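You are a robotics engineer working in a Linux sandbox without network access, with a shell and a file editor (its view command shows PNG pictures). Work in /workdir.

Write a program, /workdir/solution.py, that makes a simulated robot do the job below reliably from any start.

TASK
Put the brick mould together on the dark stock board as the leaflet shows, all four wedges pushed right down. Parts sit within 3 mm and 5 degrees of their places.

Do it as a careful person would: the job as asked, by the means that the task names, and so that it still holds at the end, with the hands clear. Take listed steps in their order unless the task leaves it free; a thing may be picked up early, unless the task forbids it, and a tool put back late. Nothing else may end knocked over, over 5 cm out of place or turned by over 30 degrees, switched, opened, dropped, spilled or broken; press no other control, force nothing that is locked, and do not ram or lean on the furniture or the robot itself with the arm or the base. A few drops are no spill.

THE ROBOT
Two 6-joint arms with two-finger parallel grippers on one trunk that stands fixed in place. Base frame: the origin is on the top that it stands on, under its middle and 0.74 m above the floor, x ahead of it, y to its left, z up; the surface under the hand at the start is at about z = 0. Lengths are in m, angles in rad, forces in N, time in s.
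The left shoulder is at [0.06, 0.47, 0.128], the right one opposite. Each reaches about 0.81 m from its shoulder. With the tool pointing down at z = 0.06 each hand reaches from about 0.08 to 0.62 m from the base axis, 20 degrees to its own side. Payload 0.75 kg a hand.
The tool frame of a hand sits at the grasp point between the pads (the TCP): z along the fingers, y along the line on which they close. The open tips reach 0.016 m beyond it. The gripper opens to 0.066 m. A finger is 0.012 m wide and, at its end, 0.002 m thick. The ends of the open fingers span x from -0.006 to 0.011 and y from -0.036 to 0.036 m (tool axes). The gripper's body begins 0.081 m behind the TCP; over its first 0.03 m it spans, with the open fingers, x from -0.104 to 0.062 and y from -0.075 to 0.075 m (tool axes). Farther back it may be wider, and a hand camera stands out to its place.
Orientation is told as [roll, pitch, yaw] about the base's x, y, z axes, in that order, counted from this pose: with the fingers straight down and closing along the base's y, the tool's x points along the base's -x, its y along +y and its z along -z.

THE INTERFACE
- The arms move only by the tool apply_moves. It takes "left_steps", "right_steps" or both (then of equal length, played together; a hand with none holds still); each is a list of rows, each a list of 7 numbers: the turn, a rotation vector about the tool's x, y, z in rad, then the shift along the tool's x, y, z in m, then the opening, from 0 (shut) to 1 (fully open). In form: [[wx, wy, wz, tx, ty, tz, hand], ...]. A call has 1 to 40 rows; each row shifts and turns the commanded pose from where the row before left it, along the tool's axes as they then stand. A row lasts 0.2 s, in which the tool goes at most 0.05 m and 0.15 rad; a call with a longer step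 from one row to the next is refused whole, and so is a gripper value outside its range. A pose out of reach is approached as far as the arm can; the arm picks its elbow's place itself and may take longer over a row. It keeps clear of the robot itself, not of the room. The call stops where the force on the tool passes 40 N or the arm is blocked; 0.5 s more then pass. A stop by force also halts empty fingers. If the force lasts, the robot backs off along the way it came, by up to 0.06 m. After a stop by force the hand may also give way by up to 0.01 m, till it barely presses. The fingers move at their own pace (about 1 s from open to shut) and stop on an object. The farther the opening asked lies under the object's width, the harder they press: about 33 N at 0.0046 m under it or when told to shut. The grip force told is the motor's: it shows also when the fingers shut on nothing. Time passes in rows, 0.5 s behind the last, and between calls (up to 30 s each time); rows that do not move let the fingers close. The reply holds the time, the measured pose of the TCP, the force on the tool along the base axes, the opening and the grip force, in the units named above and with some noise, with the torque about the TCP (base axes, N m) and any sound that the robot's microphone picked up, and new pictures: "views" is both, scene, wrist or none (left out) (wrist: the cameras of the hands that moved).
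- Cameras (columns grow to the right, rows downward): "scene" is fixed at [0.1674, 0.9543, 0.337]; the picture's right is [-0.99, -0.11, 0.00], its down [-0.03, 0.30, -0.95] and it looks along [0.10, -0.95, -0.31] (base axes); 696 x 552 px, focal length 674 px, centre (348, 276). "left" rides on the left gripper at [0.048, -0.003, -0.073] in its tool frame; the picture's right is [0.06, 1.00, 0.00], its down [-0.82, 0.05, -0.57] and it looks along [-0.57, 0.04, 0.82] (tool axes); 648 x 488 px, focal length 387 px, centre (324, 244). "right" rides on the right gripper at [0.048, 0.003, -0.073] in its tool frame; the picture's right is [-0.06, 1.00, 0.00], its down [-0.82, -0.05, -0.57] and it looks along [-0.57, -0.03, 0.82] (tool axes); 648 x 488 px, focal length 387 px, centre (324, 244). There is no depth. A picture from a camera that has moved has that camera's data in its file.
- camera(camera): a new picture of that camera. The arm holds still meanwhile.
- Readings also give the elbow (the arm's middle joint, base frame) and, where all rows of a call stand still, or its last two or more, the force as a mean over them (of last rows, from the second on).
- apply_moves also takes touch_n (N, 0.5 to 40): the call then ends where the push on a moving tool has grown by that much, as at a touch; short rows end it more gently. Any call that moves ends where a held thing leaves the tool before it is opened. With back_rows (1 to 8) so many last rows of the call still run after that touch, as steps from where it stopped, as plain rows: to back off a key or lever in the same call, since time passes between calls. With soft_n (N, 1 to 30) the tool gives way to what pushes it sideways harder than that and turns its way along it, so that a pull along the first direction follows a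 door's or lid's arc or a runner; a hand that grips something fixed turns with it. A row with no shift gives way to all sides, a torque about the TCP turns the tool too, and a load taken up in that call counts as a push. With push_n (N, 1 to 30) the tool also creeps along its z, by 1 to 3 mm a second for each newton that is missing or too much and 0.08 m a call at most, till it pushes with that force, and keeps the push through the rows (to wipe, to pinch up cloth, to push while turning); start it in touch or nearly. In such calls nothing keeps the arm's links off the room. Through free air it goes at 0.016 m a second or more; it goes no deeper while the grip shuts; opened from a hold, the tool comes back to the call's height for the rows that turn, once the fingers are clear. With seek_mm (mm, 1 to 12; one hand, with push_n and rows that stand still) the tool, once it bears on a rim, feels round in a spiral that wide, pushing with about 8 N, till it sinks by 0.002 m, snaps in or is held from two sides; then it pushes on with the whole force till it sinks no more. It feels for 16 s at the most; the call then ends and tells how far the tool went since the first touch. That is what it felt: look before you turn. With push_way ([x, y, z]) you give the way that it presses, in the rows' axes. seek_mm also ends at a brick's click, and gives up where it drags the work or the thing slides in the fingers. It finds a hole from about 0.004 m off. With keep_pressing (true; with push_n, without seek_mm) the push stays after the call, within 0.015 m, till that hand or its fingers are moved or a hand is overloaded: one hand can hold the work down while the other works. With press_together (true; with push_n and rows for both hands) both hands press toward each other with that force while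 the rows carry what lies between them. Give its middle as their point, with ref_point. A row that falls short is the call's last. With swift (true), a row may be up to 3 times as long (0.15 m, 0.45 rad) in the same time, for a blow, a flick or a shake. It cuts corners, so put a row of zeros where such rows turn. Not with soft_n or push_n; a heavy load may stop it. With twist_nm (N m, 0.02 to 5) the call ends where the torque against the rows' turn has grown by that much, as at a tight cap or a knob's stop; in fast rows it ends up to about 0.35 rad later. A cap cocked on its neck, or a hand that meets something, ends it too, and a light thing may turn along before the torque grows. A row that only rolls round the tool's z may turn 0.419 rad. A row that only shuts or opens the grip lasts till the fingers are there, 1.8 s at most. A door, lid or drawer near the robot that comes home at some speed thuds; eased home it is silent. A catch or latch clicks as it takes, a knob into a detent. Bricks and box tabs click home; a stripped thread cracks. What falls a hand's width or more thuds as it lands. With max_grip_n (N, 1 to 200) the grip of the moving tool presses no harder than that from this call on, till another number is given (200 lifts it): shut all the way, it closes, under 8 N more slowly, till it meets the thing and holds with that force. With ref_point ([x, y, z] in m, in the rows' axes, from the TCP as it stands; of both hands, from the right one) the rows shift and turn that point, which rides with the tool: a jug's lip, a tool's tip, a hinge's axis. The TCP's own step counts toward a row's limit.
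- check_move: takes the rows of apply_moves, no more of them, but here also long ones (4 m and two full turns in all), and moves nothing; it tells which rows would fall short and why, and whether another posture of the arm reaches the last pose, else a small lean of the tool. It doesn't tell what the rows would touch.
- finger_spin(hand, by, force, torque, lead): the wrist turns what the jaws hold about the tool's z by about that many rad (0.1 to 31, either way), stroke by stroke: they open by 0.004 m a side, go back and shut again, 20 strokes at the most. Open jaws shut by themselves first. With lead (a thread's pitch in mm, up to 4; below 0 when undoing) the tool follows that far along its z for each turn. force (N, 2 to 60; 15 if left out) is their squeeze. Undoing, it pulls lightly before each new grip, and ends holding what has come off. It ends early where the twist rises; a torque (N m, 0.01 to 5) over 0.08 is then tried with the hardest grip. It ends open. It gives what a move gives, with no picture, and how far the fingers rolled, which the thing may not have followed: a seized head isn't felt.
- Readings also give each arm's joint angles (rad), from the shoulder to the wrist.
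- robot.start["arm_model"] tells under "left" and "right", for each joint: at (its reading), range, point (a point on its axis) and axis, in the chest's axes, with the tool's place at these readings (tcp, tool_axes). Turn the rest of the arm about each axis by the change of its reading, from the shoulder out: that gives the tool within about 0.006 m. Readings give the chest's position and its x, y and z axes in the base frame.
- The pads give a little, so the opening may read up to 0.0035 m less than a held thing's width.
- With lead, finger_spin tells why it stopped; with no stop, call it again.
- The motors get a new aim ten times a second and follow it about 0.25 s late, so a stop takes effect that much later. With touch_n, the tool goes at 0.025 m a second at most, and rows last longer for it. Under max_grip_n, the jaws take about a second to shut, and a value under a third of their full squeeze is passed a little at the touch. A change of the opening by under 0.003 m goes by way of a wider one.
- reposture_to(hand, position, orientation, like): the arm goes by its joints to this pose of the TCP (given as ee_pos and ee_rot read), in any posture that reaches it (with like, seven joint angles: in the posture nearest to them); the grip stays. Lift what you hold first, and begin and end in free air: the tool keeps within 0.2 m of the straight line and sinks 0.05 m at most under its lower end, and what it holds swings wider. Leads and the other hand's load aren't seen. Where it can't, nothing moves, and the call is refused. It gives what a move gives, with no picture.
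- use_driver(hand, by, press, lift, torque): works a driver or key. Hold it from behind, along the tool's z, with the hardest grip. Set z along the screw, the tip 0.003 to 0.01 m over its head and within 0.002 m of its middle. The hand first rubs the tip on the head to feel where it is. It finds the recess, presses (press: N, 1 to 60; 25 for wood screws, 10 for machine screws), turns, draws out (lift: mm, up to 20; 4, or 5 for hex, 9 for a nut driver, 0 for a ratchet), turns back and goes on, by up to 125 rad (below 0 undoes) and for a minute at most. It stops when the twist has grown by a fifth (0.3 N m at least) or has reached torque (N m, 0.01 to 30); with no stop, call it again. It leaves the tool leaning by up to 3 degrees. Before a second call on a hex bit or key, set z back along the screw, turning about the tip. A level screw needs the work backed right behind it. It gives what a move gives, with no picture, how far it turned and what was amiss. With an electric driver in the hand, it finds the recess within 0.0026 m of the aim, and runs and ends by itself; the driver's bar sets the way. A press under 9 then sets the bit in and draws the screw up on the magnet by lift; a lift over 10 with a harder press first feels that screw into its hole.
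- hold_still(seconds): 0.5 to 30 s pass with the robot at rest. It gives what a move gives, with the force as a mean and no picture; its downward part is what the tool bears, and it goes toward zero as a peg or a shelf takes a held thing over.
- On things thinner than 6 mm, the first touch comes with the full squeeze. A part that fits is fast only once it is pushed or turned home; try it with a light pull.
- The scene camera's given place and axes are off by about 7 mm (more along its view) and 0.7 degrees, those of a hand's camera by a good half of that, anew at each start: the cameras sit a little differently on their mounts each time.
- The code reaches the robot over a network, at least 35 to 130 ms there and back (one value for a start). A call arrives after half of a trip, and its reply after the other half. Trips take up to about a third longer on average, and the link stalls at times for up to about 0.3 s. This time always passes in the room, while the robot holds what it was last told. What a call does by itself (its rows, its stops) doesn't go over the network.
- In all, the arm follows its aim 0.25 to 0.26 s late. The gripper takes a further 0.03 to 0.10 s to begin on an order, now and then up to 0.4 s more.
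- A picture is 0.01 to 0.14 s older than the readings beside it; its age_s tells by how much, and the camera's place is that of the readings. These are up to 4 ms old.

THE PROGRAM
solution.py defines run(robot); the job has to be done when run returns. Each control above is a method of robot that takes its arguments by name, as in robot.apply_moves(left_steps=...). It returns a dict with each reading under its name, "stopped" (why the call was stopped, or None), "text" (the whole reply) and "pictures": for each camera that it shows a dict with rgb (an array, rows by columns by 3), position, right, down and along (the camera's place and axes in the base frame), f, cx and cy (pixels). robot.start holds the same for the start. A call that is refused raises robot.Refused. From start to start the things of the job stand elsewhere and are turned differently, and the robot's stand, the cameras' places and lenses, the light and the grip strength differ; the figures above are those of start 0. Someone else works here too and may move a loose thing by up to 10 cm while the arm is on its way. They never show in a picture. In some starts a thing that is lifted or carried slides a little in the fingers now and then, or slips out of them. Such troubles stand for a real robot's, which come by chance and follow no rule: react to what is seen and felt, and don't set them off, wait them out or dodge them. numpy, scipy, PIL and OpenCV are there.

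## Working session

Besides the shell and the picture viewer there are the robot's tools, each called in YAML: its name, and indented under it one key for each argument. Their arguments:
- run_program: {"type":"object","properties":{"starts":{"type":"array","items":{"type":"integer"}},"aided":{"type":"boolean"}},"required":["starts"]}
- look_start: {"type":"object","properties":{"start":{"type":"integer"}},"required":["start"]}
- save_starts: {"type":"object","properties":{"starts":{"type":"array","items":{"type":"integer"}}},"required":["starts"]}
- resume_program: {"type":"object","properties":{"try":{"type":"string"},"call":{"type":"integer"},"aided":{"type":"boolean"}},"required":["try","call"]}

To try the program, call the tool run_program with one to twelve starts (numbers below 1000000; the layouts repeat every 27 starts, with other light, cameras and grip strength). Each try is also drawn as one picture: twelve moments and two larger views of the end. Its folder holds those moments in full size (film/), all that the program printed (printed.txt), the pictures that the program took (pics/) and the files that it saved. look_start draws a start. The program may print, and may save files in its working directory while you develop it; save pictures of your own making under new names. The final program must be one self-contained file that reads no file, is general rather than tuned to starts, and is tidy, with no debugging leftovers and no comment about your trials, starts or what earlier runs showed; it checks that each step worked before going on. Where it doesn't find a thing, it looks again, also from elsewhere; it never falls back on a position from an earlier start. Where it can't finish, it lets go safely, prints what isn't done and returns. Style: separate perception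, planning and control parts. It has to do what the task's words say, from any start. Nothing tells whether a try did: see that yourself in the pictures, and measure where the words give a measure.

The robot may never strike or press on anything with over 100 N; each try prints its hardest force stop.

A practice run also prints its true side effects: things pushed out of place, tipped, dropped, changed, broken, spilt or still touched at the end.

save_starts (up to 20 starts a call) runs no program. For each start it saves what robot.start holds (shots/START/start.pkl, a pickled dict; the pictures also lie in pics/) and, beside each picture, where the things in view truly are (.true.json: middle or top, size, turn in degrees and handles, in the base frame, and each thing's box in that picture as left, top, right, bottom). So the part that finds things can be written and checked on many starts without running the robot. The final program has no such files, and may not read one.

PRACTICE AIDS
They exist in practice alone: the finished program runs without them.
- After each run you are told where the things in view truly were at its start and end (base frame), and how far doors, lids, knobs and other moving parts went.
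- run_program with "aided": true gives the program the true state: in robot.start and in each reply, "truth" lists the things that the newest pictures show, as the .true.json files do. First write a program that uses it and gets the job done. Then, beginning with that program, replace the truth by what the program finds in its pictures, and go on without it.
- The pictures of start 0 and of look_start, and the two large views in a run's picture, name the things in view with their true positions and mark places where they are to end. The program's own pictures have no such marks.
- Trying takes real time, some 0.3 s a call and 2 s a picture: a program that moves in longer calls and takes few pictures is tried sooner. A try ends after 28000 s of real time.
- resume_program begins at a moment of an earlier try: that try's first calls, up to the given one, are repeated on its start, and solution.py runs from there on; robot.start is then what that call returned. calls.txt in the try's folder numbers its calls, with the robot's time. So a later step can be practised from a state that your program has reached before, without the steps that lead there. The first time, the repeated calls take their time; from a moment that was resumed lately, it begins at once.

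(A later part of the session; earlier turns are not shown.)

```bash
cd /workdir && cat src/m6_job.py
```

```text
# ======================================================================================
# The job
# ======================================================================================

# Postures of the left arm; the right one mirrors them. Together they see the whole table.
SURVEY = [(-1.02, 0.02, 0.95, 0, 2.02, 0.5), (-0.77, 0.28, 0.8, 0, 1.51, 1.77), (0.1, 0.09, 0.89, 0, 1.93, 2.51),
          (-0.26, 0.1, 0.84, 0, 2.08, 1.19), (0.19, -0.38, 1.62, 0, 2.06, 0.25),
          (-0.47, -0.48, 1.69, 0, 1.99, -1.02), (-0.07, 0.55, 0.42, 0, 2.0, -2.46)]
PARKED = (0, -0.25, 1.5, 0, 1.89, 0)
BRISK, CAREFUL, SLOW, CREEPING = 0.03, 0.02, 0.01, 0.003
PATIENCE, MOST_STEPS = 16, 30
CLEAR_HEIGHT = 0.125
WIDE_SEARCH, NARROW_SEARCH = (14, 9, 6, 4, 3), (8, 5, 4, 3)


class Job:
    def __init__(self, robot):
        self.rig = Rig(robot)
        self.arms = self.rig.arms
        self.scene = Scene([arm.linkage.shoulder for arm in self.arms])
        self.chance = np.random.default_rng(0)
        self.surveys, self.stale, self.transfer = 0, True, NO_TRANSFER

    def survey(self):
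        """Both arms picture the whole table, each time from other places."""
        shots = []
        for arm in self.arms:
            self.park(arm)
            arm.opening = FULL_GAP
        for posture in SURVEY:
            change = self.chance.uniform(-1, 1, 6) * (0.05, 0, 0, 0, 0.08, 0.4) * bool(self.surveys)
            paths = {arm: joint_path(arm, [arm.q, arm.own_side(posture + change)], 0.04) for arm in self.arms}
            reply = self.rig.follow(paths, look=True)
            shots += [self.rig.shot(arm, reply) for arm in self.arms]
        self.rig.follow({arm: joint_path(arm, [arm.q, arm.own_side(PARKED)], 0.04) for arm in self.arms})
        self.surveys += 1
        if not self.scene.board:
            for arm in self.arms:
                calibration = arm.calibration
                pictures = [shot.picture for shot in shots if shot.calibration is calibration]
                calibration.mount = find_mount(pictures, arm.gap, calibration.mount)
                calibration.colour_cast = colour_cast(pictures)
        views = [View(shot) for shot in shots]
        if not self.scene.board and not find_board(views, self.scene):
            raise Setback("the board is not to be seen")
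        take_stock(views, self.scene)
        self.stale = False
        DEV.surveyed(self, views)  #DEV

    def travel(self, arm, goal):
        """Takes the arm to a posture by a way that keeps clear of everything."""
        obstacles = self.scene.without(arm.held) + [arm.partner.body]
        corners = plan_route(self.scene, arm, arm.q, goal, max(arm.gap, arm.opening), obstacles, arm.load)
        if corners is None:
            raise NoWay("no clear way was found")
        arm.watching = False
        self.rig.follow({arm: joint_path(arm, corners, CAREFUL if arm.held else BRISK)})
        if not arm.held:
            arm.calibration.slop = np.zeros(6)

    def park(self, arm):
        if self.scene.board and np.abs(arm.q - arm.own_side(PARKED)).max() > 0.1:
            self.travel(arm, arm.own_side(PARKED))

    def watch(self, arm, seat):
        """Takes an arm to where it sees the other's part from the side, which that hand's camera can't."""
        worker = arm.partner
        tool = seat @ inverse(worker.grip)
        hands = [Thing("hand", frame, worker.body.shape)
                 for frame in (worker.tool, tool, backed(tool, LOOKING_DISTANCE))]
        nearest = min(worker.held.corners[:, 1], key=lambda y: abs(y - arm.linkage.shoulder[1]))
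        point = (seat[0, 3], 0.7 * nearest + 0.3 * seat[1, 3], worker.held.centre[2] - 0.03)
        posture = plan_lookout(self.scene, arm, point, self.scene.things + hands)
        print("   lookout", posture)  #DEV
        if posture is not None:
            arm.opening = FULL_GAP
            with contextlib.suppress(NoWay):
                self.travel(arm, posture)
                arm.watching = True

    def sight(self, arm, thing, slop, reaches):
        """Measures a loose thing from where the arm is, and notices what has been moved."""
        view, before = View(self.rig.look(arm)[0]), thing.pose
        share = register([view], self.scene, slop, reaches, thing, leeway(thing, self.scene.things))
        lost = set(strays(view, self.scene)) | ({thing} if share < 0.5 else set())
        DEV.saw(self, "sight", arm, [view], thing, before)  #DEV
        if lost:
            self.scene.forget(lost)
            self.transfer = NO_TRANSFER
            find_missing([view], self.scene, before[:2, 3] - 0.25, before[:2, 3] + 0.25, 0.6)
            raise Setback("something has been moved")

    def sight_held(self, arm, slop, reaches):
        """Measures how the part sits in the fingers, and where the hand is."""
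        shots, thing = self.rig.look(arm), arm.held
        before = thing.pose  #DEV
        views = find_in_hand(shots, self.scene, thing, slop, reaches)
        DEV.saw(self, "held", arm, views or [View(shot) for shot in shots], thing, before)  #DEV
        if not views:
            raise Mishap(f"the {thing.kind} is not to be seen in the hand")
        arm.grip = inverse(arm.tool) @ thing.pose

    def pick(self, arm, thing, grip):
        part = PARTS[thing.kind]

        def short_by(distance):
            return backed(thing.pose @ inverse(grip), distance)

        self.park(arm.partner)
        arm.opening = part.opening
        self.travel(arm, arm.calibration.joints(short_by(LOOKING_DISTANCE)))
        self.sight(arm, thing, MOVED_ARM, WIDE_SEARCH)
        self.rig.line(arm, short_by(35 * MM), SLOW)
        self.sight(arm, thing, STEADY_ARM, NARROW_SEARCH)
        for distance in (10 * MM, 4 * MM, 0):
            self.rig.steer(arm, short_by(distance), PAD, 5 * MM)
            if difference(arm.tool, short_by(distance))[2] > 6 * MM:
                raise Setback("the fingers met something on their way")
        print("   grasp miss", (difference(arm.tool, short_by(0)) * 1e3).round(1))  #DEV
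        self.rig.set_fingers(arm, 0)
        if not -5 * MM < arm.gap - part.width < 2 * MM:
            raise Mishap(f"the fingers did not close on the {thing.kind}")
        arm.held, arm.grip = thing, between_pads(inverse(arm.tool) @ thing.pose, grip)
        self.rig.line(arm, raised(arm.tool, lift_height(thing)), SLOW)
        self.sight_held(arm, MOVED_ARM, WIDE_SEARCH)

    def align(self, arm, seat, height):
        """Brings the held part to rest at this height over its seat."""
        for attempt in range(4):
            self.rig.settle(arm, raised(seat @ inverse(arm.grip), height))
            miss = sideways_miss(arm.held, seat)
            print(f"   align {attempt} miss {miss * 1e3:.1f} dz {(arm.held.pose[2, 3] - seat[2, 3] - height) * 1e3:.1f}")  #DEV
            if miss < (0.7 + 0.2 * attempt) * MM:
                return

    def wiggle(self, arm, seat, height):
        """Works the held part to and fro, mostly across its width, while it is pressed to this height."""
        along = 0 if arm.held.kind == "yoke" else 3 * MM
        sways = [np.sin(k * np.pi / 20) * np.array([along * np.cos(k * np.pi / 4), 4.5 * MM * np.sin(k * np.pi / 4), 0])
                 for k in range(1, 21)]
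        path = [arm.calibration.joints(seat @ pose(sway + UP * height) @ inverse(arm.grip)) for sway in sways]
        self.rig.follow({arm: path}, free=False)

    def sink(self, arm, seat, height):
        """Moves the held part towards this height over its seat, and tells the height it got to."""
        key = moved(arm.grip, arm.held.shape.low * UP)
        self.rig.steer(arm, raised(seat @ inverse(arm.grip), height), key, CREEPING, free=False)
        print(f"   lower {height * 1e3:.0f} at {height_over(arm.held, seat) * 1e3:.1f} miss {sideways_miss(arm.held, seat) * 1e3:.1f}", DEV.force(arm))  #DEV
        return height_over(arm.held, seat)

    def enter(self, arm, seat):
        """Lets the held part a little way into its guides. One that catches shifts in the fingers."""
        entry = PARTS[arm.held.kind].entry
        if self.sink(arm, seat, entry - 7 * MM) > entry - 4.5 * MM:
            self.sink(arm, seat, entry - 10 * MM)
        expected = arm.held.pose
        self.sight_held(arm, STEADY_ARM, NARROW_SEARCH)
        return np.linalg.norm(difference(expected, arm.held.pose)[:3]) < 3 * MM

    def lower(self, arm, seat):
        """Lets the held part down into its seat and presses it home. Tells whether it got there."""
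        kind, part = arm.held.kind, PARTS[arm.held.kind]
        heights = list(np.arange(part.entry - 7 * MM, 3 * MM, -0.014))
        if len(heights) > 1:
            if not self.enter(arm, seat):
                return False
            del heights[0]
        for height in heights + [-part.press]:
            left, allowed = self.sink(arm, seat, height), height + 5.5 * MM if height > 0 else 1.5 * MM
            if left > allowed or kind == "yoke" and left > -0.5 * MM:
                self.wiggle(arm, seat, left - 7 * MM)
                print(f"   wiggled at {height_over(arm.held, seat) * 1e3:.1f} miss {sideways_miss(arm.held, seat) * 1e3:.1f}", DEV.force(arm))  #DEV
                if height_over(arm.held, seat) > allowed:
                    return False
        return True

    def let_go(self, arm):
        """Stops pressing, opens the fingers and draws back to where the thing can be seen."""
        thing = arm.held
        self.rig.line(arm, arm.tool, SLOW, free=False)
        arm.held = None
        self.rig.set_fingers(arm, min(FULL_GAP, PARTS[thing.kind].width + 0.014))
        self.rig.line(arm, backed(arm.tool, LOOKING_DISTANCE), SLOW)

    def offer(self, arm, place):
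        """Brings the held part to rest just clear of its guides, and returns its seat."""
        thing, entry = arm.held, PARTS[place[0]].entry
        seat = nearest_seat(thing.kind, self.scene.seat(place), thing.pose)
        self.rig.line(arm, raised(seat @ inverse(arm.grip), entry + 12 * MM), SLOW)
        self.sight_held(arm, STEADY_ARM, NARROW_SEARCH)
        seat = nearest_seat(thing.kind, self.scene.seat(place), thing.pose)
        self.align(arm, seat, entry + 8 * MM)
        return seat

    def take_back(self, arm, seat):
        """Lifts the held part out of its guides, however it has turned in the fingers, and measures it."""
        def shortfall():
            return seat[2, 3] + PARTS[arm.held.kind].entry + 8 * MM - arm.held.corners[:, 2].min()

        for _ in range(3):
            self.rig.line(arm, reachable_above(arm, shortfall() + 8 * MM), SLOW)
            self.sight_held(arm, MOVED_ARM, WIDE_SEARCH)
            if shortfall() < 4 * MM:
                return

    def put(self, arm, place):
        thing, kind = arm.held, place[0]
        cost, seat = best_seat(self.scene, arm, place, arm.grip, self.scene.without(thing), arm.q[5])
        if cost == np.inf:
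            raise Setback(f"the {kind} cannot be put in as it is held")
        self.travel(arm, arm.calibration.joints(raised(seat @ inverse(arm.grip), PARTS[kind].hover)))
        self.watch(arm.partner, seat)
        self.sight_held(arm, MOVED_ARM, WIDE_SEARCH)
        DEV.checkpoint(self)  #DEV
        for _ in range(5):
            seat = self.offer(arm, place)
            if self.lower(arm, seat):
                break
            self.take_back(arm, seat)
        else:
            raise Setback(f"the {kind} will not go in")
        self.let_go(arm)
        thing.pose = seat
        views = [View(shot) for shot in self.rig.look(arm)]
        share = register(views, self.scene, MOVED_ARM, NARROW_SEARCH, thing, LET_GO)
        DEV.saw(self, "placed", arm, views, thing, seat)  #DEV
        if share < 0.4 or not self.scene.accept(thing):
            raise Mishap(f"the {kind} does not look right in its place")

    def set_down(self, arm, spot):
        """Puts the held part down on the table in this pose."""
        thing = arm.held
        self.travel(arm, arm.calibration.joints(raised(spot @ inverse(arm.grip), PARTS[thing.kind].hover)))
        with contextlib.suppress(Mishap):
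            self.sight_held(arm, MOVED_ARM, WIDE_SEARCH)
        self.rig.line(arm, raised(spot @ inverse(arm.grip), 15 * MM), SLOW)
        self.align(arm, spot, 10 * MM)
        self.rig.steer(arm, raised(spot @ inverse(arm.grip), -3 * MM), PAD, CREEPING, free=False)
        self.let_go(arm)
        thing.pose = spot
        self.sight(arm, thing, MOVED_ARM, WIDE_SEARCH)

    def recover(self):
        """Brings the hands up into free air, and sets down what they still hold."""
        for arm in self.arms:
            if arm.held and arm.gap < PARTS[arm.held.kind].width - 6 * MM:
                self.scene.forget([arm.held])
                arm.held, self.stale = None, True
            if not arm.held and not arm.opening:
                self.rig.set_fingers(arm, min(FULL_GAP, arm.gap + 0.014))
            rise = max(0.19 - arm.tool[2, 3], CLEAR_HEIGHT - arm.held.outline[:, 2].min() if arm.held else 0)
            if rise > 0.01:
                self.rig.line(arm, reachable_above(arm, rise), SLOW)
        for arm in (arm for arm in self.arms if arm.watching):
            self.park(arm)
        for arm in (arm for arm in self.arms if arm.held):
            _, spot = plan_set_down(self.scene, arm, arm.held, arm.grip)
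            if spot is None:
                raise Setback(f"there is no room to set the {arm.held.kind} down")
            self.set_down(arm, spot)

    def advance(self, kind):
        """Puts a part of this kind in, or moves a thing so that this can be done."""
        _, arm, thing, grip, goal, place = self.transfer = plan_next(self.scene, self.arms, kind)
        if not arm:
            raise Mishap(f"no {kind} is to be seen within reach")
        DEV.planned(self.transfer)  #DEV
        self.pick(arm, thing, grip)
        if place:
            self.put(arm, place)
        else:
            self.set_down(arm, goal)
        self.transfer = NO_TRANSFER

    def work(self):
        """Does all that is left to do, and looks the finished mould over."""
        for _ in range(MOST_STEPS):
            DEV.checkpoint(self)  #DEV
            if self.stale or any(map(self.scene.missing, PARTS)) and self.surveys < 2:
                self.survey()
            elif self.scene.left_to_do:
                self.advance(self.scene.left_to_do[0])
                self.stale = not self.scene.left_to_do
            else:
                return

    def withdraw(self):
        """Lowers anything still held onto what lies under it, and takes the hands away."""
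        for arm in self.arms:
            with contextlib.suppress(Setback):
                if arm.held:
                    self.rig.line(arm, raised(arm.tool, -room_below(self.scene, arm.held)), SLOW, free=False)
                    self.let_go(arm)
                self.park(arm)

    def run(self):
        for attempt in range(PATIENCE + 1):
            try:
                if attempt:
                    self.recover()
                if attempt < PATIENCE:
                    self.work()
                break
            except Setback as setback:
                print("Setback:", setback)
                self.stale |= isinstance(setback, Mishap)
                if self.transfer.arm:
                    self.transfer.arm.failed_grips.append(self.transfer.grip)
                self.transfer = NO_TRANSFER
        self.withdraw()
        left = self.scene.left_to_do
        print("Not done, still to be put in: " + ", ".join(left) if left else "Done: the mould is together.")


def run(robot):
    return DEV.run(robot)  #DEV
    Job(robot).run()
```

```bash
cd /workdir && cat src/m4_plan.py
```

```text
# ======================================================================================
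# Planning: clearance, routes, grips, and what to move where
# ======================================================================================

BONE_RADIUS = 0.06
LOOKING_DISTANCE = 0.08
CLEAR_SIGHT = np.array([-0.44, 0, 0.9])  # from the camera past the fingertips, in the tool's axes
EASY, AWKWARD = 4, 6
cost_of = operator.itemgetter(0)


def clearance(scene, arm, postures, gap, obstacles, load=None):
    """The least distance of the arm, its hand and its load (a shape and a grip) from the obstacles."""
    tools = [arm.calibration.tool(q) for q in postures]
    bodies = [(hand_shape(round(gap / MM)), tools)]
    if load:
        bodies.append((load[0], [tool @ load[1] for tool in tools]))
    spikes = np.vstack([thing.corners for thing in obstacles])
    bones = [arm.linkage.bones(q) for q in postures]
    every_bone = np.vstack(bones)
    gaps = [scene.room(every_bone) - BONE_RADIUS]
    gaps += [thing.distance(every_bone, 2 * BONE_RADIUS) - BONE_RADIUS
             for thing in obstacles if thing.kind != "foot"]
    for shape, frames in bodies:
        points = np.vstack([moved(frame, shape.outline) for frame in frames])
        gaps += [points[:, 2].min(), scene.room(points), *(thing.distance(points) for thing in obstacles),
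                 shape.distance(np.vstack([moved(inverse(frame), spikes) for frame in frames]))]
    if load:
        own = np.vstack([moved(inverse(frame), points[:7]) for frame, points in zip(bodies[1][1], bones)])
        gaps.append(load[0].distance(own, 2 * BONE_RADIUS) - BONE_RADIUS)
    return min(gaps)


def joint_path(arm, corners, stride):
    """Postures along straight lines in joint space, starting and ending gently.

    From one to the next the tool goes about a stride at most, or turns by three times as much.
    """
    fine = np.vstack([corners[:1]] + [np.linspace(a, b, 7)[1:] for a, b in zip(corners, corners[1:])])
    tools = [arm.linkage.tool(q) for q in fine]
    steps = np.array([difference(a, b) for a, b in zip(tools, tools[1:])])
    lengths = np.maximum(np.linalg.norm(steps[:, :3], axis=1), np.linalg.norm(steps[:, 3:], axis=1) / 3.3)
    marks = np.r_[0, np.cumsum(np.maximum(lengths, np.abs(np.diff(fine, axis=0)).max(1) / 5) + 1e-9)]
    count = int(marks[-1] / stride) + 4
    paces = np.minimum(np.minimum(np.arange(count) + 0.7, np.arange(count)[::-1] + 0.5) / 3, 1)
    stops = np.cumsum(paces) / paces.sum() * marks[-1]
    return list(np.array([np.interp(stops, marks, joint) for joint in fine.T]).T)


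def level_turn(linkage, start, goal, share):
    """The tool's axes part of the way between two postures, turning so that a load stays level."""
    first, last = linkage.tool(start), linkage.tool(goal)
    rough = goal[0] - start[0] - goal[5] + start[5]
    turn = rough + wrapped(np.arctan2(*last[1::-1, 1]) - np.arctan2(*first[1::-1, 1]) - rough)
    return (flat_pose(0, 0, 0, share * turn) @ blend(first, flat_pose(0, 0, 0, -turn) @ last, share))[:3, :3]


def detour(linkage, start, goal, shift, turning, level):
    """The corners of a way whose middle is shifted, and which turns between two shares of its length."""
    corners = [start]
    for share, bulge in ((0.12, 0.8), (0.3, 1), (0.5, 1), (0.7, 1), (0.88, 0.8)):
        turned = np.interp(share, turning, (0, 1))
        tool = linkage.tool(start + (goal - start) * np.r_[[share] * 5, turned])
        axes = level_turn(linkage, start, goal, turned) if level else tool[:3, :3]
        corners.append(linkage.joints(pose(tool[:3, 3] + bulge * shift, axes)))
    return np.array(corners + [goal])


def plan_route(scene, arm, start, goal, gap, obstacles, load=None):
    """The corners of a way through joint space that keeps clear of the obstacles, or None."""
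    ends = clearance(scene, arm, [start, goal], gap, obstacles, load)
    wanted, chance = min(0.022, ends - 2 * MM), np.random.default_rng(0)
    best, tried = (np.clip(ends - 4 * MM, 0, 6 * MM), None), 0
    for attempt in range(400):
        boldness = min(attempt / 60, 1)
        shift = np.r_[chance.normal(size=2) * 0.07 * boldness, chance.random() * 0.14 * boldness ** 0.4]
        turning = (0, 1) + chance.random(2) * (0.45, -0.45) * boldness
        corners = detour(arm.linkage, start, goal, shift, turning, level=load and (attempt < 30 or attempt % 3))
        if min(map(arm.linkage.slack, corners[1:-1])) > 0 and np.abs(np.diff(corners, axis=0)).max() < np.pi:
            free = clearance(scene, arm, joint_path(arm, corners, 0.025), gap, obstacles, load)
            best, tried = max(best, (free, corners), key=lambda option: option[0]), tried + 1
            if best[1] is not None and best[0] >= wanted - max(0, tried - 25) * 0.3 * MM or tried > 90:
                break
    return best[1]


def plan_lookout(scene, arm, point, obstacles):
    """A posture in which the arm's camera sees a point aslant from the arm's own side, or None."""
    inwards = -np.sign(arm.linkage.shoulder[1])
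    for swing, distance in itertools.product((0.45, -0.45, 0), (0.3, 0.35, 0.4, 0.46)):
        tool = tool_pose(point, pitch=-0.45, yaw=inwards * (np.pi / 2 - swing))
        q = arm.calibration.joints(tool @ pose(-distance * CLEAR_SIGHT - arm.calibration.mount[:3, 3]))
        if arm.linkage.slack(q) > 0.1 and clearance(scene, arm, [q], FULL_GAP, obstacles) > 0.04:
            return q
    return None


def reachable_above(arm, rise):
    """The pose straight above the tool that is within reach and nearest to lying so much higher."""
    tools = [raised(arm.tool, part) for part in np.linspace(rise, 0, 8)]
    return next((tool for tool in tools if arm.linkage.slack(arm.calibration.joints(tool)) > -0.03), arm.tool)


def room_below(scene, thing):
    """How far a thing can sink before it meets the table or another thing."""
    drops = np.arange(0, thing.outline[:, 2].min(), 2 * MM)
    return next((drop for drop in drops if any(other.distance(thing.outline - UP * drop) < 0
                                               for other in scene.without(thing))), max(drops, default=0))


@functools.cache
def grips(kind):
    """The ways to hold a part: its pose in the tool's axes, and by how much the hand leans."""
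    part, options = PARTS[kind], []
    for lean in np.radians([k for k in range(-80, 81, 5) if k % 10 == 0 or 20 < abs(k) < 50]):
        for turn in np.arange(0, 2 * np.pi, np.pi / max(2, part.symmetry) * 2):
            height = part.grip_height + 3 * MM * abs(np.sin(lean)) * (kind == "frog")
            grip = pose(PAD) @ inverse(tool_pose((0, 0, height), pitch=lean, yaw=turn))
            outline = moved(grip, SHAPES[kind].outline)
            if hand_shape(FULL_GAP / MM).solid_distances(outline)[:, -len(BODY_HULLS):].min() > 4 * MM:
                options.append((grip, abs(lean)))
    return options


def holds(arms, kind):
    """Each arm and grip for a kind of part, as (cost, arm, grip), the likeliest first."""
    return sorted(((4 * lean ** 2 + sum(failed is grip for failed in arm.failed_grips), arm, grip)
                   for grip, lean in grips(kind) for arm in arms), key=cost_of)


def between_pads(measured, planned):
    """A grip as the closing pads leave it: of its departure from the plan, the part in their plane."""
    slip = difference(pose(PAD), measured @ inverse(planned) @ pose(PAD))
    return nudged(pose(PAD), slip * (1, 0, 1, 0, 1, 0)) @ pose(-PAD) @ planned


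def visit_cost(scene, arm, tool, height, gap, obstacles):
    """How awkward a tool pose is, with the ways straight up and straight back; inf if impossible."""
    tools = ([raised(tool, rise) for rise in (0, 7 * MM, height / 2, height)]
             + [backed(tool, LOOKING_DISTANCE * share) for share in (0.5, 1)])
    postures = [arm.calibration.joints(each) for each in tools]
    slack = min(map(arm.linkage.slack, postures))
    if slack < 0.03 or np.ptp([q[5] for q in postures]) > 1:
        return np.inf
    around = clearance(scene, arm, postures[1:], gap, obstacles)
    if around < 2 * MM or clearance(scene, arm, postures[:1], gap, obstacles) < 0.5 * MM:
        return np.inf
    stretch = max(0, 0.65 - min(q[2] for q in postures))
    return 0.25 / slack + (stretch / 0.08) ** 2 + (max(0, 9 * MM - around) / (2 * MM)) ** 2


def lift_height(thing):
    return max(0.105 - thing.outline[:, 2].min(), 0.04)


def pick_cost(scene, arm, thing, grip, obstacles):
    return visit_cost(scene, arm, thing.pose @ inverse(grip), lift_height(thing),
                      PARTS[thing.kind].opening, obstacles)


def turned_seats(kind, seat):
    symmetry = PARTS[kind].symmetry
    return [nudged(seat, (0, 0, 0, 0, 0, 2 * np.pi * k / symmetry)) for k in range(symmetry)]


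def nearest_seat(kind, seat, frame):
    return min(turned_seats(kind, seat), key=lambda turned: abs(wrapped(yaw_of(turned) - yaw_of(frame))))


def best_seat(scene, arm, place, grip, obstacles, roll=0):
    """The cost and the pose of the easiest way round to put a part in, coming from this tool roll."""
    part, options = PARTS[place[0]], []
    for seat in turned_seats(place[0], scene.seat(place)):
        tool = seat @ inverse(grip)
        turn = abs(arm.calibration.joints(tool)[5] - roll)
        options.append((0.05 * turn ** 2 + visit_cost(scene, arm, tool, part.hover, part.width + 0.014, obstacles),
                        seat))
    return min(options, key=cost_of)


def height_over(thing, seat):
    return thing.pose[2, 3] - seat[2, 3]


def sideways_miss(thing, seat):
    """How far the lower corners of a part are from lying over their places."""
    lower = thing.shape.corners[thing.shape.corners[:, 2] < 5 * MM]
    return np.linalg.norm((moved(thing.pose, lower) - moved(seat, lower))[:, :2], axis=1).max()


# The place is one of the mould's, or None if the thing is only to be set down at the goal.
Transfer = collections.namedtuple("Transfer", "cost arm thing grip goal place")
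NO_TRANSFER = Transfer(np.inf, None, None, None, None, None)


def best_transfers(scene, arms, thing, obstacles):
    """For each free place, the easiest way to take the thing there."""
    places = scene.free_places(thing.kind)
    best = [NO_TRANSFER] * len(places)
    for cost, arm, grip in holds(arms, thing.kind):
        if cost + 0.5 < max(transfer.cost for transfer in best):
            cost += pick_cost(scene, arm, thing, grip, obstacles)
            roll = arm.calibration.joints(thing.pose @ inverse(grip))[5]
            for k, place in enumerate(places):
                if cost < best[k].cost:
                    extra, seat = best_seat(scene, arm, place, grip, obstacles, roll)
                    if cost + extra < best[k].cost:
                        best[k] = Transfer(cost + extra, arm, thing, grip, seat, place)
    return best


def roundabout_cost(scene, arms, thing, place):
    """A guess at the cost of a transfer with a fresh grip on the way; it grows with the reach."""
    nearest = min(arms, key=lambda arm: np.linalg.norm(arm.linkage.shoulder - thing.centre))
    return 40 * np.linalg.norm(scene.design(place)[:3, 3] - nearest.linkage.shoulder)


def plan_transfer(scene, arms, kind, *ignored):
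    """The easiest transfer once the loose parts of a kind are shared out among the free places."""
    things, places = scene.loose_ones(kind), scene.free_places(kind)
    if not things:
        return NO_TRANSFER
    table = [best_transfers(scene, arms, thing, scene.without(thing, *ignored)) for thing in things]
    costs = [[min(transfer.cost, roundabout_cost(scene, arms, thing, place)) for transfer, place in zip(row, places)]
             for row, thing in zip(table, things)]
    return min((table[row][column] for row, column in zip(*linear_sum_assignment(costs))), key=cost_of)


def distance_from_mould(scene, thing):
    return min(Thing(kind, scene.design((kind, number))).distance(thing.outline, 0.2)
               for kind, part in PARTS.items() for number in range(part.count))


def easy_to_take(scene, thing, options, obstacles):
    """The cost of the first of these holds that can take the thing without being awkward, or inf."""
    totals = (cost + pick_cost(scene, arm, thing, grip, obstacles) for cost, arm, grip in options if cost < AWKWARD)
    return next((total for total in totals if total < AWKWARD), np.inf)


def in_the_way(scene, arms, thing):
    """Whether a part lies where the mould is to stand, or where the mould will shut it in."""
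    distance, later = distance_from_mould(scene, thing), scene.foreseen(thing.kind)
    return distance < 0.012 or distance < 0.12 and easy_to_take(
        later, thing, holds(arms, thing.kind), later.without(thing)) == np.inf


def free_spots(scene, thing):
    """Poses in which a thing could rest on the table, well clear of all else, the nearest first.

    The middle of the table is kept free for as long as a side may have to change hands there.
    """
    rest, others = nearest_rest(thing), scene.without(thing)
    reserved = 0.26 * bool(thing.kind != "side" and scene.free_places("side"))
    grid = [np.array((x, y)) for x in np.arange(0.15, 0.56, 0.04) for y in np.arange(-0.6, 0.61, 0.04)
            if abs(y) >= reserved]
    for x, y in sorted(grid, key=lambda spot: np.linalg.norm(spot - thing.centre[:2])):
        if min(other.distance(np.array([(x, y, 0.01)])) for other in others) > 0.05:
            for yaw in np.radians(np.arange(0, 360, 30)):
                spot = Thing(thing.kind, flat_pose(x, y, 0, yaw) @ rest)
                if min(other.distance(spot.outline) for other in others) > 0.04:
                    yield spot


def plan_set_down(scene, arm, thing, grip, onward=None):
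    """The cost and the pose of a spot to set a thing down on, where an onward hold can take it."""
    later, roll = scene.foreseen(thing.kind), arm.calibration.joints(thing.pose @ inverse(grip))[5]

    def cost_at(spot):
        cost = (pick_cost(scene, arm, spot, grip, scene.without(thing))
                + 0.05 * (arm.calibration.joints(spot.pose @ inverse(grip))[5] - roll) ** 2)
        if onward is None or cost == np.inf:
            return cost
        return cost + easy_to_take(later, spot, onward, later.without(thing))

    options = ((cost_at(spot), spot.pose) for spot in free_spots(scene, thing))
    feasible = (option for option in options if cost_of(option) < np.inf)
    return min(itertools.islice(feasible, 12), key=cost_of, default=(np.inf, None))


def plan_relay(scene, arms, thing):
    """A transfer to a spot on the table from which the thing can be taken to a free place."""
    later = scene.foreseen(thing.kind)
    onward = sorted(((cost + min(cost_of(best_seat(later, arm, place, grip, later.without(*later.loose)))
                                 for place in later.free_places(thing.kind)), arm, grip)
                     for cost, arm, grip in holds(arms, thing.kind) if cost < AWKWARD), key=cost_of)
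    takes = [(pick_cost(scene, arm, thing, grip, scene.without(thing))
              + cost / 4 + 3 * (np.pi - tilt_of(thing.pose @ inverse(grip))) ** 2, arm, grip)
             for cost, arm, grip in holds(arms, thing.kind)]
    for cost, arm, grip in sorted((take for take in takes if cost_of(take) < np.inf), key=cost_of)[:4]:
        extra, spot = plan_set_down(scene, arm, thing, grip, onward)
        if extra < np.inf:
            return Transfer(cost + extra, arm, thing, grip, spot, None)
    return NO_TRANSFER


def candidate_transfers(scene, arms, kind):
    """What might be moved next: what is in the way, a part of this kind, or what hinders that."""
    others = [thing for thing in scene.loose if thing.kind in PARTS and thing.kind != kind]
    yield from (plan_relay(scene, arms, thing) for thing in others if in_the_way(scene, arms, thing))
    direct = plan_transfer(scene, arms, kind)
    if direct.cost > EASY:
        relays = (plan_relay(scene, arms, thing) for thing in scene.loose_ones(kind))
        yield from (relay for relay in relays if relay.cost + 1 < direct.cost)
    yield direct
    yield from (plan_relay(scene, arms, thing) for thing in others if plan_transfer(scene, arms, kind, thing).arm)


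def can_carry(scene, transfer):
    _, arm, thing, grip, goal, _ = transfer
    part = PARTS[thing.kind]
    ends = [arm.calibration.joints(raised(frame @ inverse(grip), height))
            for frame, height in ((thing.pose, lift_height(thing)), (goal, part.hover))]
    return plan_route(scene, arm, *ends, part.width, scene.without(thing), (thing.shape, grip)) is not None


def plan_next(scene, arms, kind):
    """The next transfer. A grip with which the thing cannot be carried is counted as failed."""
    for _ in range(8):
        transfer = next((each for each in candidate_transfers(scene, arms, kind) if each.arm), NO_TRANSFER)
        if not transfer.arm or can_carry(scene, transfer):
            break
        print("   cannot carry", transfer.arm.hand, transfer.cost)  #DEV
        transfer.arm.failed_grips += [transfer.grip] * 3
    return transfer
```

```bash
cd /workdir && cat src/m5_control.py src/m0_geometry.py src/m1b_parts.py
```

```text
# ======================================================================================
# Control: following paths with soft joints, gripping, taking pictures
# ======================================================================================


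class Setback(Exception):
    """A step went wrong in a way that calls for a fresh look."""


class Mishap(Setback):
    """A setback after which anything may lie anywhere."""


class NoWay(Setback):
    """A setback in which nothing has moved."""


def read_tool(reply, hand):
    return tool_pose(reply[f"{hand}_ee_pos"], *reply[f"{hand}_ee_rot"])


def read_mount(reply, hand):
    """The camera's nominal pose on the gripper."""
    picture = reply["pictures"][hand]
    axes = np.array([picture["right"], picture["down"], picture["along"]]).T
    camera = pose(picture["position"], Rotation.from_matrix(axes).as_matrix())
    return inverse(read_tool(reply, hand)) @ camera


class Arm:
    """One arm's state, and the lead by which its commands make up for sag and friction."""

    FRICTION = np.array([2.3, 3, 1.5, 2, 2.8, 3.2]) * 1e-3

    def __init__(self, hand, start):
        self.hand, self.partner = hand, None
        self.linkage = Linkage(start["arm_model"][hand], np.array(start["chest position"]))
        self.calibration = Calibration(self.linkage, read_mount(start, hand))
        self.aim = read_tool(start, hand)
        self.q = self.linkage.joints(self.aim)
        self.gap, self.opening = start[f"{hand}_finger_gap"], FULL_GAP
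        self.way, self.bias = np.array([0.0, 1, 1, 0, 0, 0]), np.zeros(6)
        self.held, self.grip, self.failed_grips, self.watching = None, None, [], False

    @property
    def tool(self):
        return self.calibration.tool(self.q)

    @property
    def body(self):
        return Thing("hand", self.tool, hand_shape(FULL_GAP / MM))

    @property
    def load(self):
        return self.held and (self.held.shape, self.grip)

    def own_side(self, q):
        """A posture given for the left arm, mirrored if this is the right one."""
        return np.array(q) * (1 if self.hand == "left" else np.array([-1, 1, 1, -1, 1, -1]))

    def hulls(self):
        """Sets of points whose convex hulls cover the arm."""
        _, elbow, wrist = self.linkage.chain(self.q)
        block = box(1, 1, (-1, 1)) * 0.045
        return ([moved(self.tool, points) for points in finger_hulls(self.gap) + [c * MM for c in BODY_HULLS]]
                + [np.vstack([elbow + block, joint + block]) for joint in (wrist, self.linkage.shoulder)])

    def lead(self, q):
        upper, fore = np.sin(q[1]), np.sin(q[1] + q[2])
        sag = np.array([0, 0.018 * upper + 0.0125 * fore, 0.008 * fore, 0, 0, 0])
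        sag *= 1 + (PARTS[self.held.kind].heft if self.held else 0)
        return self.bias - sag + (self.FRICTION + 0.75 * np.abs(sag)) * self.way

    def row(self, q=None):
        """The row that takes the arm to a posture, or holds it still."""
        step = np.zeros(6)
        if q is not None:
            step = difference(self.aim, self.linkage.tool(q + self.lead(q)))
            excess = max(1, np.linalg.norm(step[:3]) / 0.049, np.linalg.norm(step[3:]) / 0.148)
            step = (step / excess).round(4)
            self.aim = nudged(self.aim, step)
        return [*step[3:].tolist(), *step[:3].tolist(), round(min(1.0, self.opening / FULL_GAP), 4)]

    def rows(self, path):
        """The rows that take the arm through these postures; None stands for a still row."""
        rows, last = [], self.q.copy()
        for q in path:
            if q is not None:
                moving = np.abs(q - last) > 8e-4
                self.way[moving], last[moving] = np.sign(q - last)[moving], q[moving]
            rows.append(self.row(q))
        return rows

    def trembling_rows(self, q):
        """Rows that leave each joint in the middle of its band of friction, by a dying tremor."""
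        rows = []
        for swing in np.r_[0, np.repeat(np.linspace(1.9, 0.4, 10) * (-1) ** np.arange(10), 2), 0]:
            self.way = swing * np.array([1.0, 1, -1, 1, 1, 1])
            rows.append(self.row(q))
        return rows

    def note(self, reply):
        self.q = self.linkage.joints(read_tool(reply, self.hand))
        self.gap = reply[f"{self.hand}_finger_gap"]
        if self.held:
            self.held.pose = self.tool @ self.grip

    def learn(self, gain):
        """Takes into the lead what the arm, at rest in free air, trails its command by."""
        miss = self.linkage.joints(self.aim) - self.q - self.lead(self.q)
        self.bias = np.clip(self.bias + gain * miss, -0.05, 0.05)


class Rig:
    """Both arms, and the calls that move them."""

    def __init__(self, robot):
        self.robot = robot
        self.arms = left, right = [Arm(hand, robot.start) for hand in HANDS]
        left.partner, right.partner = right, left

    def send(self, rows, **options):
        try:
            reply = self.robot.apply_moves(**{f"{arm.hand}_steps": rows[arm] for arm in rows}, **options)
        except self.robot.Refused as refusal:
            for arm in rows:
                arm.aim = arm.linkage.tool(arm.q + arm.lead(arm.q))
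            raise Setback(f"a move was refused: {refusal}") from refusal
        for arm in self.arms:
            arm.note(reply)
            if arm in rows and reply["stopped"]:
                arm.aim, arm.bias = read_tool(reply, arm.hand), np.zeros(6)
        if reply["stopped"]:
            raise Mishap(reply["stopped"])
        return reply

    def follow(self, paths, look=False, free=True):
        """Moves each arm through its postures; free tells that nothing is to be touched."""
        length = max(map(len, paths.values())) + look
        for first in range(0, length, 40):
            last = min(first + 40, length)
            rows = {arm: arm.rows((path + [None] * length)[first:last]) for arm, path in paths.items()}
            reply = self.send(rows, views="wrist" if look and last == length else "none")
        for arm in paths if free else ():
            arm.learn(0.6)
        return reply

    @staticmethod
    def shot(arm, reply):
        return Shot(arm.calibration, reply["pictures"][arm.hand], arm.q, arm.gap, arm.partner.hulls())

    def look(self, arm):
        """A shot from this hand, and one from the other if that is watching."""
        arms = [arm] + [arm.partner] * arm.partner.watching
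        reply = self.follow({each: [] for each in arms}, look=True, free=False)
        return [self.shot(each, reply) for each in arms]

    def line(self, arm, tool, stride, free=True):
        """Moves the tool straight to a pose."""
        start = arm.tool
        step = difference(start, tool)
        count = max(3, int(max(np.linalg.norm(step[:3]), np.linalg.norm(step[3:]) / 3.3) / stride) + 1)
        path = [arm.calibration.joints(blend(start, tool, (k + 1) / count)) for k in range(count)]
        if min(map(arm.linkage.slack, path)) < min(0, arm.linkage.slack(arm.q)) - 0.06:
            raise Setback("a pose is out of reach")
        self.follow({arm: path}, free=free)

    def steer(self, arm, tool, key, stride=4 * MM, free=True):
        """Like line, but leaves a tiny turn undone and brings the key point home by a shift alone."""
        if np.linalg.norm(difference(arm.tool, tool)[3:]) < 0.005:
            tool = shifted(arm.tool, moved(tool, key) - moved(arm.tool, key))
        self.line(arm, tool, stride, free)

    def settle(self, arm, tool):
        """Brings the tool to a pose close by, as exactly as the joints allow."""
        self.send({arm: arm.trembling_rows(arm.calibration.joints(tool))})
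        arm.learn(0.75)

    def set_fingers(self, arm, opening):
        arm.opening = opening
        self.follow({arm: [None] * 3}, free=False)
"""Puts the brick mould together on its stock board.

The order is the leaflet's: frog block, sides, ends, yokes, wedges. Every pose is measured by
fitting solid models to the edges in the hand cameras' pictures; the board, which is bolted down,
also serves to calibrate the arms. The file has five parts: geometry, perception, planning,
control, and the job itself. Lengths are in metres unless a name or comment says millimetres.
"""
import collections
import contextlib
import copy
import functools
import itertools
import operator

import cv2
import numpy as np
from scipy.optimize import linear_sum_assignment
from scipy.spatial import ConvexHull, cKDTree
from scipy.spatial.transform import Rotation

# ======================================================================================
# Geometry: poses, solids, the parts and their places, the arms' linkage
# ======================================================================================

MM = 1e-3
UP = np.array([0.0, 0.0, 1.0])
FINGERS_DOWN = np.diag([-1.0, 1.0, -1.0])
HANDS = ("left", "right")


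def rotation(vector):
    return cv2.Rodrigues(np.asarray(vector, float))[0]


def rotation_vector(matrix):
    return Rotation.from_matrix(matrix).as_rotvec()


def pose(position=(0, 0, 0), axes=None):
    """A 4x4 pose."""
    out = np.eye(4)
    out[:3, 3] = position
    if axes is not None:
        out[:3, :3] = axes
    return out


def flat_pose(x, y, z, yaw):
    return pose((x, y, z), rotation((0, 0, yaw)))


def inverse(frame):
    return pose(-frame[:3, :3].T @ frame[:3, 3], frame[:3, :3].T)


def moved(frame, points):
    return points @ frame[:3, :3].T + frame[:3, 3]


def nudged(frame, step):
    """The frame shifted by step[:3] and turned by step[3:], both in its own axes."""
    return frame @ pose(step[:3], rotation(step[3:]))


def difference(frame, other):
    """The step that nudges frame onto other."""
    step = inverse(frame) @ other
    return np.r_[step[:3, 3], rotation_vector(step[:3, :3])]


def shifted(frame, shift):
    return pose(frame[:3, 3] + shift, frame[:3, :3])


def raised(frame, height):
    return shifted(frame, UP * height)


def backed(tool, distance):
    return shifted(tool, -distance * tool[:3, 2])


def yaw_of(frame):
    return np.arctan2(frame[1, 0], frame[0, 0])


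def tilt_of(frame):
    return np.arccos(np.clip(frame[2, 2], -1, 1))


def wrapped(angle, period=2 * np.pi):
    return (angle + period / 2) % period - period / 2


def blend(first, last, share):
    """The pose that lies this share of the way along the straight line from first to last."""
    turn = rotation_vector(first[:3, :3].T @ last[:3, :3])
    return pose(first[:3, 3] + share * (last[:3, 3] - first[:3, 3]),
                first[:3, :3] @ rotation(share * turn))


def tool_pose(position, roll=0.0, pitch=0.0, yaw=0.0):
    return pose(position, Rotation.from_euler("xyz", (roll, pitch, yaw)).as_matrix() @ FINGERS_DOWN)


Part = collections.namedtuple("Part", "count symmetry width opening grip_height entry hover press heft")

# In the leaflet's order. The entry is how far above its seat a part first meets what guides it,
# the hover how far above its seat it arrives, and the press how far below it the hand aims.
# The heft is the share by which it adds to the arm's sag.
PARTS = {
    "frog": Part(1, 2, 52 * MM, 66 * MM, 7.5 * MM, 11 * MM, 40 * MM, 4 * MM, 0.2),
    "side": Part(2, 1, 18 * MM, 36 * MM, 64 * MM, 12 * MM, 55 * MM, 4 * MM, 0.33),
    "end": Part(2, 2, 16 * MM, 34 * MM, 65 * MM, 82 * MM, 100 * MM, 4 * MM, 0.08),
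    "yoke": Part(2, 2, 23 * MM, 40 * MM, 37.5 * MM, 5 * MM, 55 * MM, 4 * MM, 0.28),
    "wedge": Part(4, 4, 20 * MM, 38 * MM, 51.5 * MM, 42 * MM, 60 * MM, 7 * MM, 0),
}


def design_places(kind):
    """The places of all the parts of a kind, in the board's frame."""
    places = {"frog": [(0, 0, 32, 90)],
              "side": [(63.5 * x, 0, 20, 90 * x) for x in (1, -1)],
              "end": [(0, 123 * y, 20, 0) for y in (1, -1)],
              "yoke": [(0, 158.5 * y, 67, 0) for y in (1, -1)],
              "wedge": [(79.5 * x, 158.5 * y, 61, 0) for y in (1, -1) for x in (1, -1)]}
    return [flat_pose(x * MM, y * MM, z * MM, np.radians(yaw)) for x, y, z, yaw in places[kind]]
```

run_program:
  starts: [75,32,34,56,47,57]
  aided: true

```text
start 75: the program ran to its end; ended at 1300 s after 336 calls; force stops 0; side effects: none; picture: runs/023_start75/film.png
truly, at the start (base frame, m): frog block middle [0.119, -0.143, 0.01], turned -143.0 degrees; mould side middle [0.366, 0.094, 0.041], turned 3.0 degrees; mould end middle [0.207, 0.166, 0.041], turned -97.0 degrees; steel yoke middle [0.235, 0.336, 0.022], turned -157.0 degrees; wedge middle [0.325, 0.164, 0.031], turned 113.0 degrees; wedge middle [0.353, 0.256, 0.031], turned -121.0 degrees; mould side middle [0.354, -0.358, 0.041], turned -179.0 degrees; mould end middle [0.216, -0.433, 0.041], turned -119.0 degrees; steel yoke middle [0.315, -0.621, 0.022], turned 67.0 degrees; wedge middle [0.532, -0.403, 0.031], turned -102.0 degrees; wedge middle [0.545, -0.447, 0.031], turned -52.0 degrees; wedge holder middle [0.46, -0.455, 0.024], turned -90.0 degrees; wedge holder middle [0.46, 0.195, 0.024], turned -90.0 degrees; leaflet middle [0.678, -0.174, 0.133], turned -86.0 degrees
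truly, at the end (base frame, m): frog block middle [0.38, -0.13, 0.042], turned -90.0 degrees; mould side middle [0.316, -0.13, 0.061], turned 90.0 degrees; mould end middle [0.381, -0.007, 0.061], turned -90.0 degrees; steel yoke middle [0.378, 0.024, 0.091], turned 90.0 degrees; wedge middle [0.325, 0.164, 0.031], turned 113.0 degrees; wedge middle [0.353, 0.256, 0.031], turned -121.0 degrees; mould side middle [0.444, -0.13, 0.061], turned -90.0 degrees; mould end middle [0.379, -0.252, 0.061], turned -90.0 degrees; steel yoke middle [0.378, -0.288, 0.089], turned 90.0 degrees; wedge middle [0.532, -0.403, 0.031], turned -102.0 degrees; wedge middle [0.545, -0.447, 0.031], turned -52.0 degrees; wedge holder middle [0.46, -0.455, 0.024], turned -90.0 degrees; wedge holder middle [0.46, 0.195, 0.024], turned -90.0 degrees
Setback: something has been moved [12]
Setback: stopped in row 8 (left hand): the held thing left the tool; the commanded pose is now the measured one [220]
Setback: no yoke is to be seen within reach [232]
Setback: no yoke is to be seen within reach [240]
Setback: no yoke is to be seen within reach [248]
Setback: no yoke is to be seen within reach [256]
Setback: no yoke is to be seen within reach [264]
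Setback: no yoke is to be seen within reach [272]
Setback: no yoke is to be seen within reach [280]
Setback: no yoke is to be seen within reach [288]
Setback: no yoke is to be seen within reach [296]
Setback: no yoke is to be seen within reach [304]
Setback: no yoke is to be seen within reach [312]
Setback: no yoke is to be seen within reach [320]
Setback: no yoke is to be seen within reach [328]
Setback: no yoke is to be seen within reach [336]
Not done, still to be put in: yoke, wedge, wedge, wedge, wedge [336]

start 32: the program ran to its end; ended at 941 s after 347 calls; force stops 0; side effects: none; picture: runs/023_start32/film.png
truly, at the start (base frame, m): frog block middle [0.137, 0.065, 0.01], turned 72.0 degrees; mould side middle [0.306, 0.195, 0.041], turned 0.0 degrees; mould end middle [0.167, 0.264, 0.041], turned -91.0 degrees; steel yoke middle [0.217, 0.418, 0.022], turned 9.0 degrees; wedge middle [0.463, 0.326, 0.031], turned 128.0 degrees; wedge middle [0.466, 0.116, 0.031], turned -145.0 degrees; mould side middle [0.287, -0.256, 0.041], turned -178.0 degrees; mould end middle [0.203, -0.353, 0.041], turned -65.0 degrees; steel yoke middle [0.335, -0.396, 0.022], turned 177.0 degrees; wedge middle [0.527, -0.36, 0.031], turned -7.0 degrees; wedge middle [0.277, -0.436, 0.031], turned 3.0 degrees; leaflet middle [0.613, -0.039, 0.133], turned -93.0 degrees; wedge holder middle [0.41, -0.355, 0.024], turned -90.0 degrees; wedge holder middle [0.41, 0.295, 0.024], turned -90.0 degrees
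truly, at the end (base frame, m): frog block middle [0.33, -0.03, 0.042], turned 90.0 degrees; mould side middle [0.266, -0.029, 0.061], turned 90.0 degrees; mould end middle [0.329, 0.093, 0.061], turned -90.0 degrees; steel yoke middle [0.329, 0.128, 0.089], turned -90.0 degrees; wedge middle [0.251, 0.128, 0.092], turned 90.0 degrees; wedge middle [0.409, 0.127, 0.092], turned 180.0 degrees; mould side middle [0.394, -0.03, 0.061], turned -90.0 degrees; mould end middle [0.331, -0.152, 0.061], turned -90.0 degrees; steel yoke middle [0.331, -0.187, 0.089], turned -90.0 degrees; wedge middle [0.41, -0.187, 0.092], turned -1.0 degrees; wedge middle [0.252, -0.187, 0.092], turned 90.0 degrees; wedge holder middle [0.41, -0.355, 0.024], turned -90.0 degrees; wedge holder middle [0.41, 0.295, 0.024], turned -90.0 degrees
Setback: something has been moved [196]
Done: the mould is together. [347]

start 34: the program ran to its end; ended at 845 s after 321 calls; force stops 0; side effects: none; picture: runs/023_start34/film.png
truly, at the start (base frame, m): frog block middle [0.112, -0.127, 0.01], turned -57.0 degrees; mould side middle [0.326, 0.093, 0.041], turned 9.0 degrees; mould end middle [0.357, 0.213, 0.041], turned -77.0 degrees; steel yoke middle [0.196, 0.289, 0.022], turned -29.0 degrees; wedge middle [0.293, 0.278, 0.031], turned 29.0 degrees; wedge middle [0.532, 0.129, 0.031], turned -45.0 degrees; mould side middle [0.265, -0.355, 0.041], turned -178.0 degrees; mould end middle [0.304, -0.452, 0.041], turned -102.0 degrees; steel yoke middle [0.22, -0.576, 0.022], turned -30.0 degrees; wedge middle [0.504, -0.367, 0.031], turned -117.0 degrees; wedge middle [0.392, -0.512, 0.031], turned -109.0 degrees; wedge holder middle [0.46, -0.455, 0.024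], turned -90.0 degrees; wedge holder middle [0.46, 0.195, 0.024], turned -90.0 degrees; leaflet middle [0.679, -0.229, 0.133], turned -95.0 degrees
truly, at the end (base frame, m): frog block middle [0.38, -0.131, 0.042], turned -90.0 degrees; mould side middle [0.316, -0.13, 0.061], turned 90.0 degrees; mould end middle [0.38, -0.008, 0.061], turned -90.0 degrees; steel yoke middle [0.38, 0.028, 0.089], turned -90.0 degrees; wedge middle [0.301, 0.028, 0.092], turned 0.0 degrees; wedge middle [0.459, 0.029, 0.092], turned -90.0 degrees; mould side middle [0.443, -0.13, 0.061], turned -90.0 degrees; mould end middle [0.38, -0.253, 0.061], turned -90.0 degrees; steel yoke middle [0.379, -0.288, 0.089], turned 90.0 degrees; wedge middle [0.458, -0.288, 0.092], turned -90.0 degrees; wedge middle [0.3, -0.288, 0.092], turned -90.0 degrees; wedge holder middle [0.46, -0.455, 0.024], turned -90.0 degrees; wedge holder middle [0.46, 0.195, 0.024], turned -90.0 degrees
Done: the mould is together. [321]

start 56: the program ran to its end; ended at 932 s after 336 calls; force stops 0; side effects: none; picture: runs/023_start56/film.png
truly, at the start (base frame, m): frog block middle [0.105, -0.025, 0.01], turned 100.0 degrees; mould side middle [0.307, 0.202, 0.041], turned 0.0 degrees; mould end middle [0.217, 0.269, 0.041], turned -101.0 degrees; steel yoke middle [0.197, -0.03, 0.022], turned -7.0 degrees; wedge middle [0.52, 0.288, 0.031], turned -172.0 degrees; wedge middle [0.325, 0.261, 0.036], turned -3.0 degrees; mould side middle [0.356, -0.261, 0.041], turned 179.0 degrees; mould end middle [0.242, -0.335, 0.041], turned -74.0 degrees; steel yoke middle [0.264, -0.469, 0.022], turned -59.0 degrees; wedge middle [0.499, -0.103, 0.031], turned -80.0 degrees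; wedge middle [0.347, -0.369, 0.031], turned -33.0 degrees; wedge holder middle [0.41, -0.355, 0.024], turned -90.0 degrees; wedge holder middle [0.35, 0.316, 0.024], turned -95.0 degrees; leaflet middle [0.651, -0.069, 0.133], turned -90.0 degrees
truly, at the end (base frame, m): mould side middle [0.267, -0.031, 0.061], turned 90.0 degrees; mould end middle [0.33, 0.093, 0.061], turned -90.0 degrees; steel yoke middle [0.329, 0.127, 0.089], turned -90.0 degrees; wedge middle [0.408, 0.127, 0.092], turned -180.0 degrees; wedge middle [0.25, 0.127, 0.092], turned 0.0 degrees; mould side middle [0.393, -0.031, 0.061], turned -90.0 degrees; mould end middle [0.33, -0.153, 0.061], turned -90.0 degrees; steel yoke middle [0.332, -0.188, 0.089], turned 90.0 degrees; wedge middle [0.411, -0.188, 0.092], turned -90.0 degrees; wedge middle [0.252, -0.189, 0.092], turned 0.0 degrees; wedge holder middle [0.41, -0.355, 0.024], turned -90.0 degrees; wedge holder middle [0.349, 0.316, 0.024], turned -95.0 degrees
Done: the mould is together. [336]

start 47: the program ran to its end; ended at 842 s after 323 calls; force stops 0; side effects: none; picture: runs/023_start47/film.png
truly, at the start (base frame, m): frog block middle [0.179, 0.032, 0.01], turned 92.0 degrees; mould side middle [0.347, 0.337, 0.041], turned 1.0 degrees; mould end middle [0.239, 0.429, 0.041], turned -100.0 degrees; steel yoke middle [0.274, 0.59, 0.022], turned -110.0 degrees; wedge middle [0.6, 0.483, 0.031], turned -83.0 degrees; wedge middle [0.54, 0.395, 0.031], turned -92.0 degrees; mould side middle [0.308, -0.099, 0.041], turned -179.0 degrees; mould end middle [0.288, -0.162, 0.041], turned -91.0 degrees; steel yoke middle [0.238, -0.282, 0.022], turned 107.0 degrees; wedge middle [0.322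, -0.337, 0.008], turned 20.0 degrees; wedge middle [0.495, -0.322, 0.031], turned -71.0 degrees; wedge holder middle [0.446, -0.209, 0.024], turned -112.0 degrees; wedge holder middle [0.41, 0.445, 0.024], turned -90.0 degrees; leaflet middle [0.643, 0.016, 0.133], turned -87.0 degrees
truly, at the end (base frame, m): mould side middle [0.393, 0.12, 0.061], turned -90.0 degrees; mould end middle [0.33, 0.242, 0.061], turned -90.0 degrees; steel yoke middle [0.331, 0.278, 0.089], turned -90.0 degrees; wedge middle [0.411, 0.277, 0.092], turned -90.0 degrees; wedge middle [0.252, 0.278, 0.092], turned -90.0 degrees; mould side middle [0.267, 0.12, 0.061], turned 90.0 degrees; mould end middle [0.33, -0.003, 0.061], turned -90.0 degrees; steel yoke middle [0.331, -0.038, 0.089], turned -90.0 degrees; wedge middle [0.251, -0.038, 0.092], turned 0.0 degrees; wedge holder middle [0.41, 0.445, 0.024], turned -90.0 degrees; wedge holder middle [0.446, -0.209, 0.024], turned -112.0 degrees
Done: the mould is together. [323]

start 57: the program ran to its end; ended at 917 s after 340 calls; force stops 0; side effects: none; picture: runs/023_start57/film.png
truly, at the start (base frame, m): frog block middle [0.154, 0.092, 0.01], turned 99.0 degrees; mould side middle [0.336, 0.288, 0.041], turned 3.0 degrees; mould end middle [0.304, 0.373, 0.041], turned -75.0 degrees; steel yoke middle [0.286, 0.452, 0.022], turned -98.0 degrees; wedge middle [0.61, 0.457, 0.031], turned -46.0 degrees; wedge middle [0.533, 0.355, 0.031], turned -68.0 degrees; mould side middle [0.284, -0.159, 0.041], turned -178.0 degrees; mould end middle [0.218, -0.203, 0.041], turned -96.0 degrees; steel yoke middle [0.173, -0.327, 0.022], turned 47.0 degrees; wedge middle [0.494, -0.132, 0.031],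 turned -144.0 degrees; wedge middle [0.615, -0.161, 0.031], turned 64.0 degrees; wedge holder middle [0.46, 0.395, 0.024], turned -90.0 degrees; wedge holder middle [0.46, -0.255, 0.024], turned -90.0 degrees; leaflet middle [0.706, 0.182, 0.133], turned -89.0 degrees
truly, at the end (base frame, m): mould side middle [0.444, 0.069, 0.061], turned -90.0 degrees; mould end middle [0.38, 0.193, 0.061], turned -91.0 degrees; steel yoke middle [0.38, 0.228, 0.089], turned -91.0 degrees; wedge middle [0.459, 0.227, 0.092], turned -90.0 degrees; wedge middle [0.301, 0.229, 0.092], turned -91.0 degrees; mould side middle [0.317, 0.07, 0.061], turned 90.0 degrees; mould end middle [0.38, -0.053, 0.061], turned -91.0 degrees; steel yoke middle [0.379, -0.089, 0.089], turned 90.0 degrees; wedge middle [0.3, -0.088, 0.092], turned -90.0 degrees; wedge holder middle [0.46, 0.395, 0.024], turned -90.0 degrees; wedge holder middle [0.46, -0.255, 0.024], turned -90.0 degrees
Done: the mould is together. [340]
```

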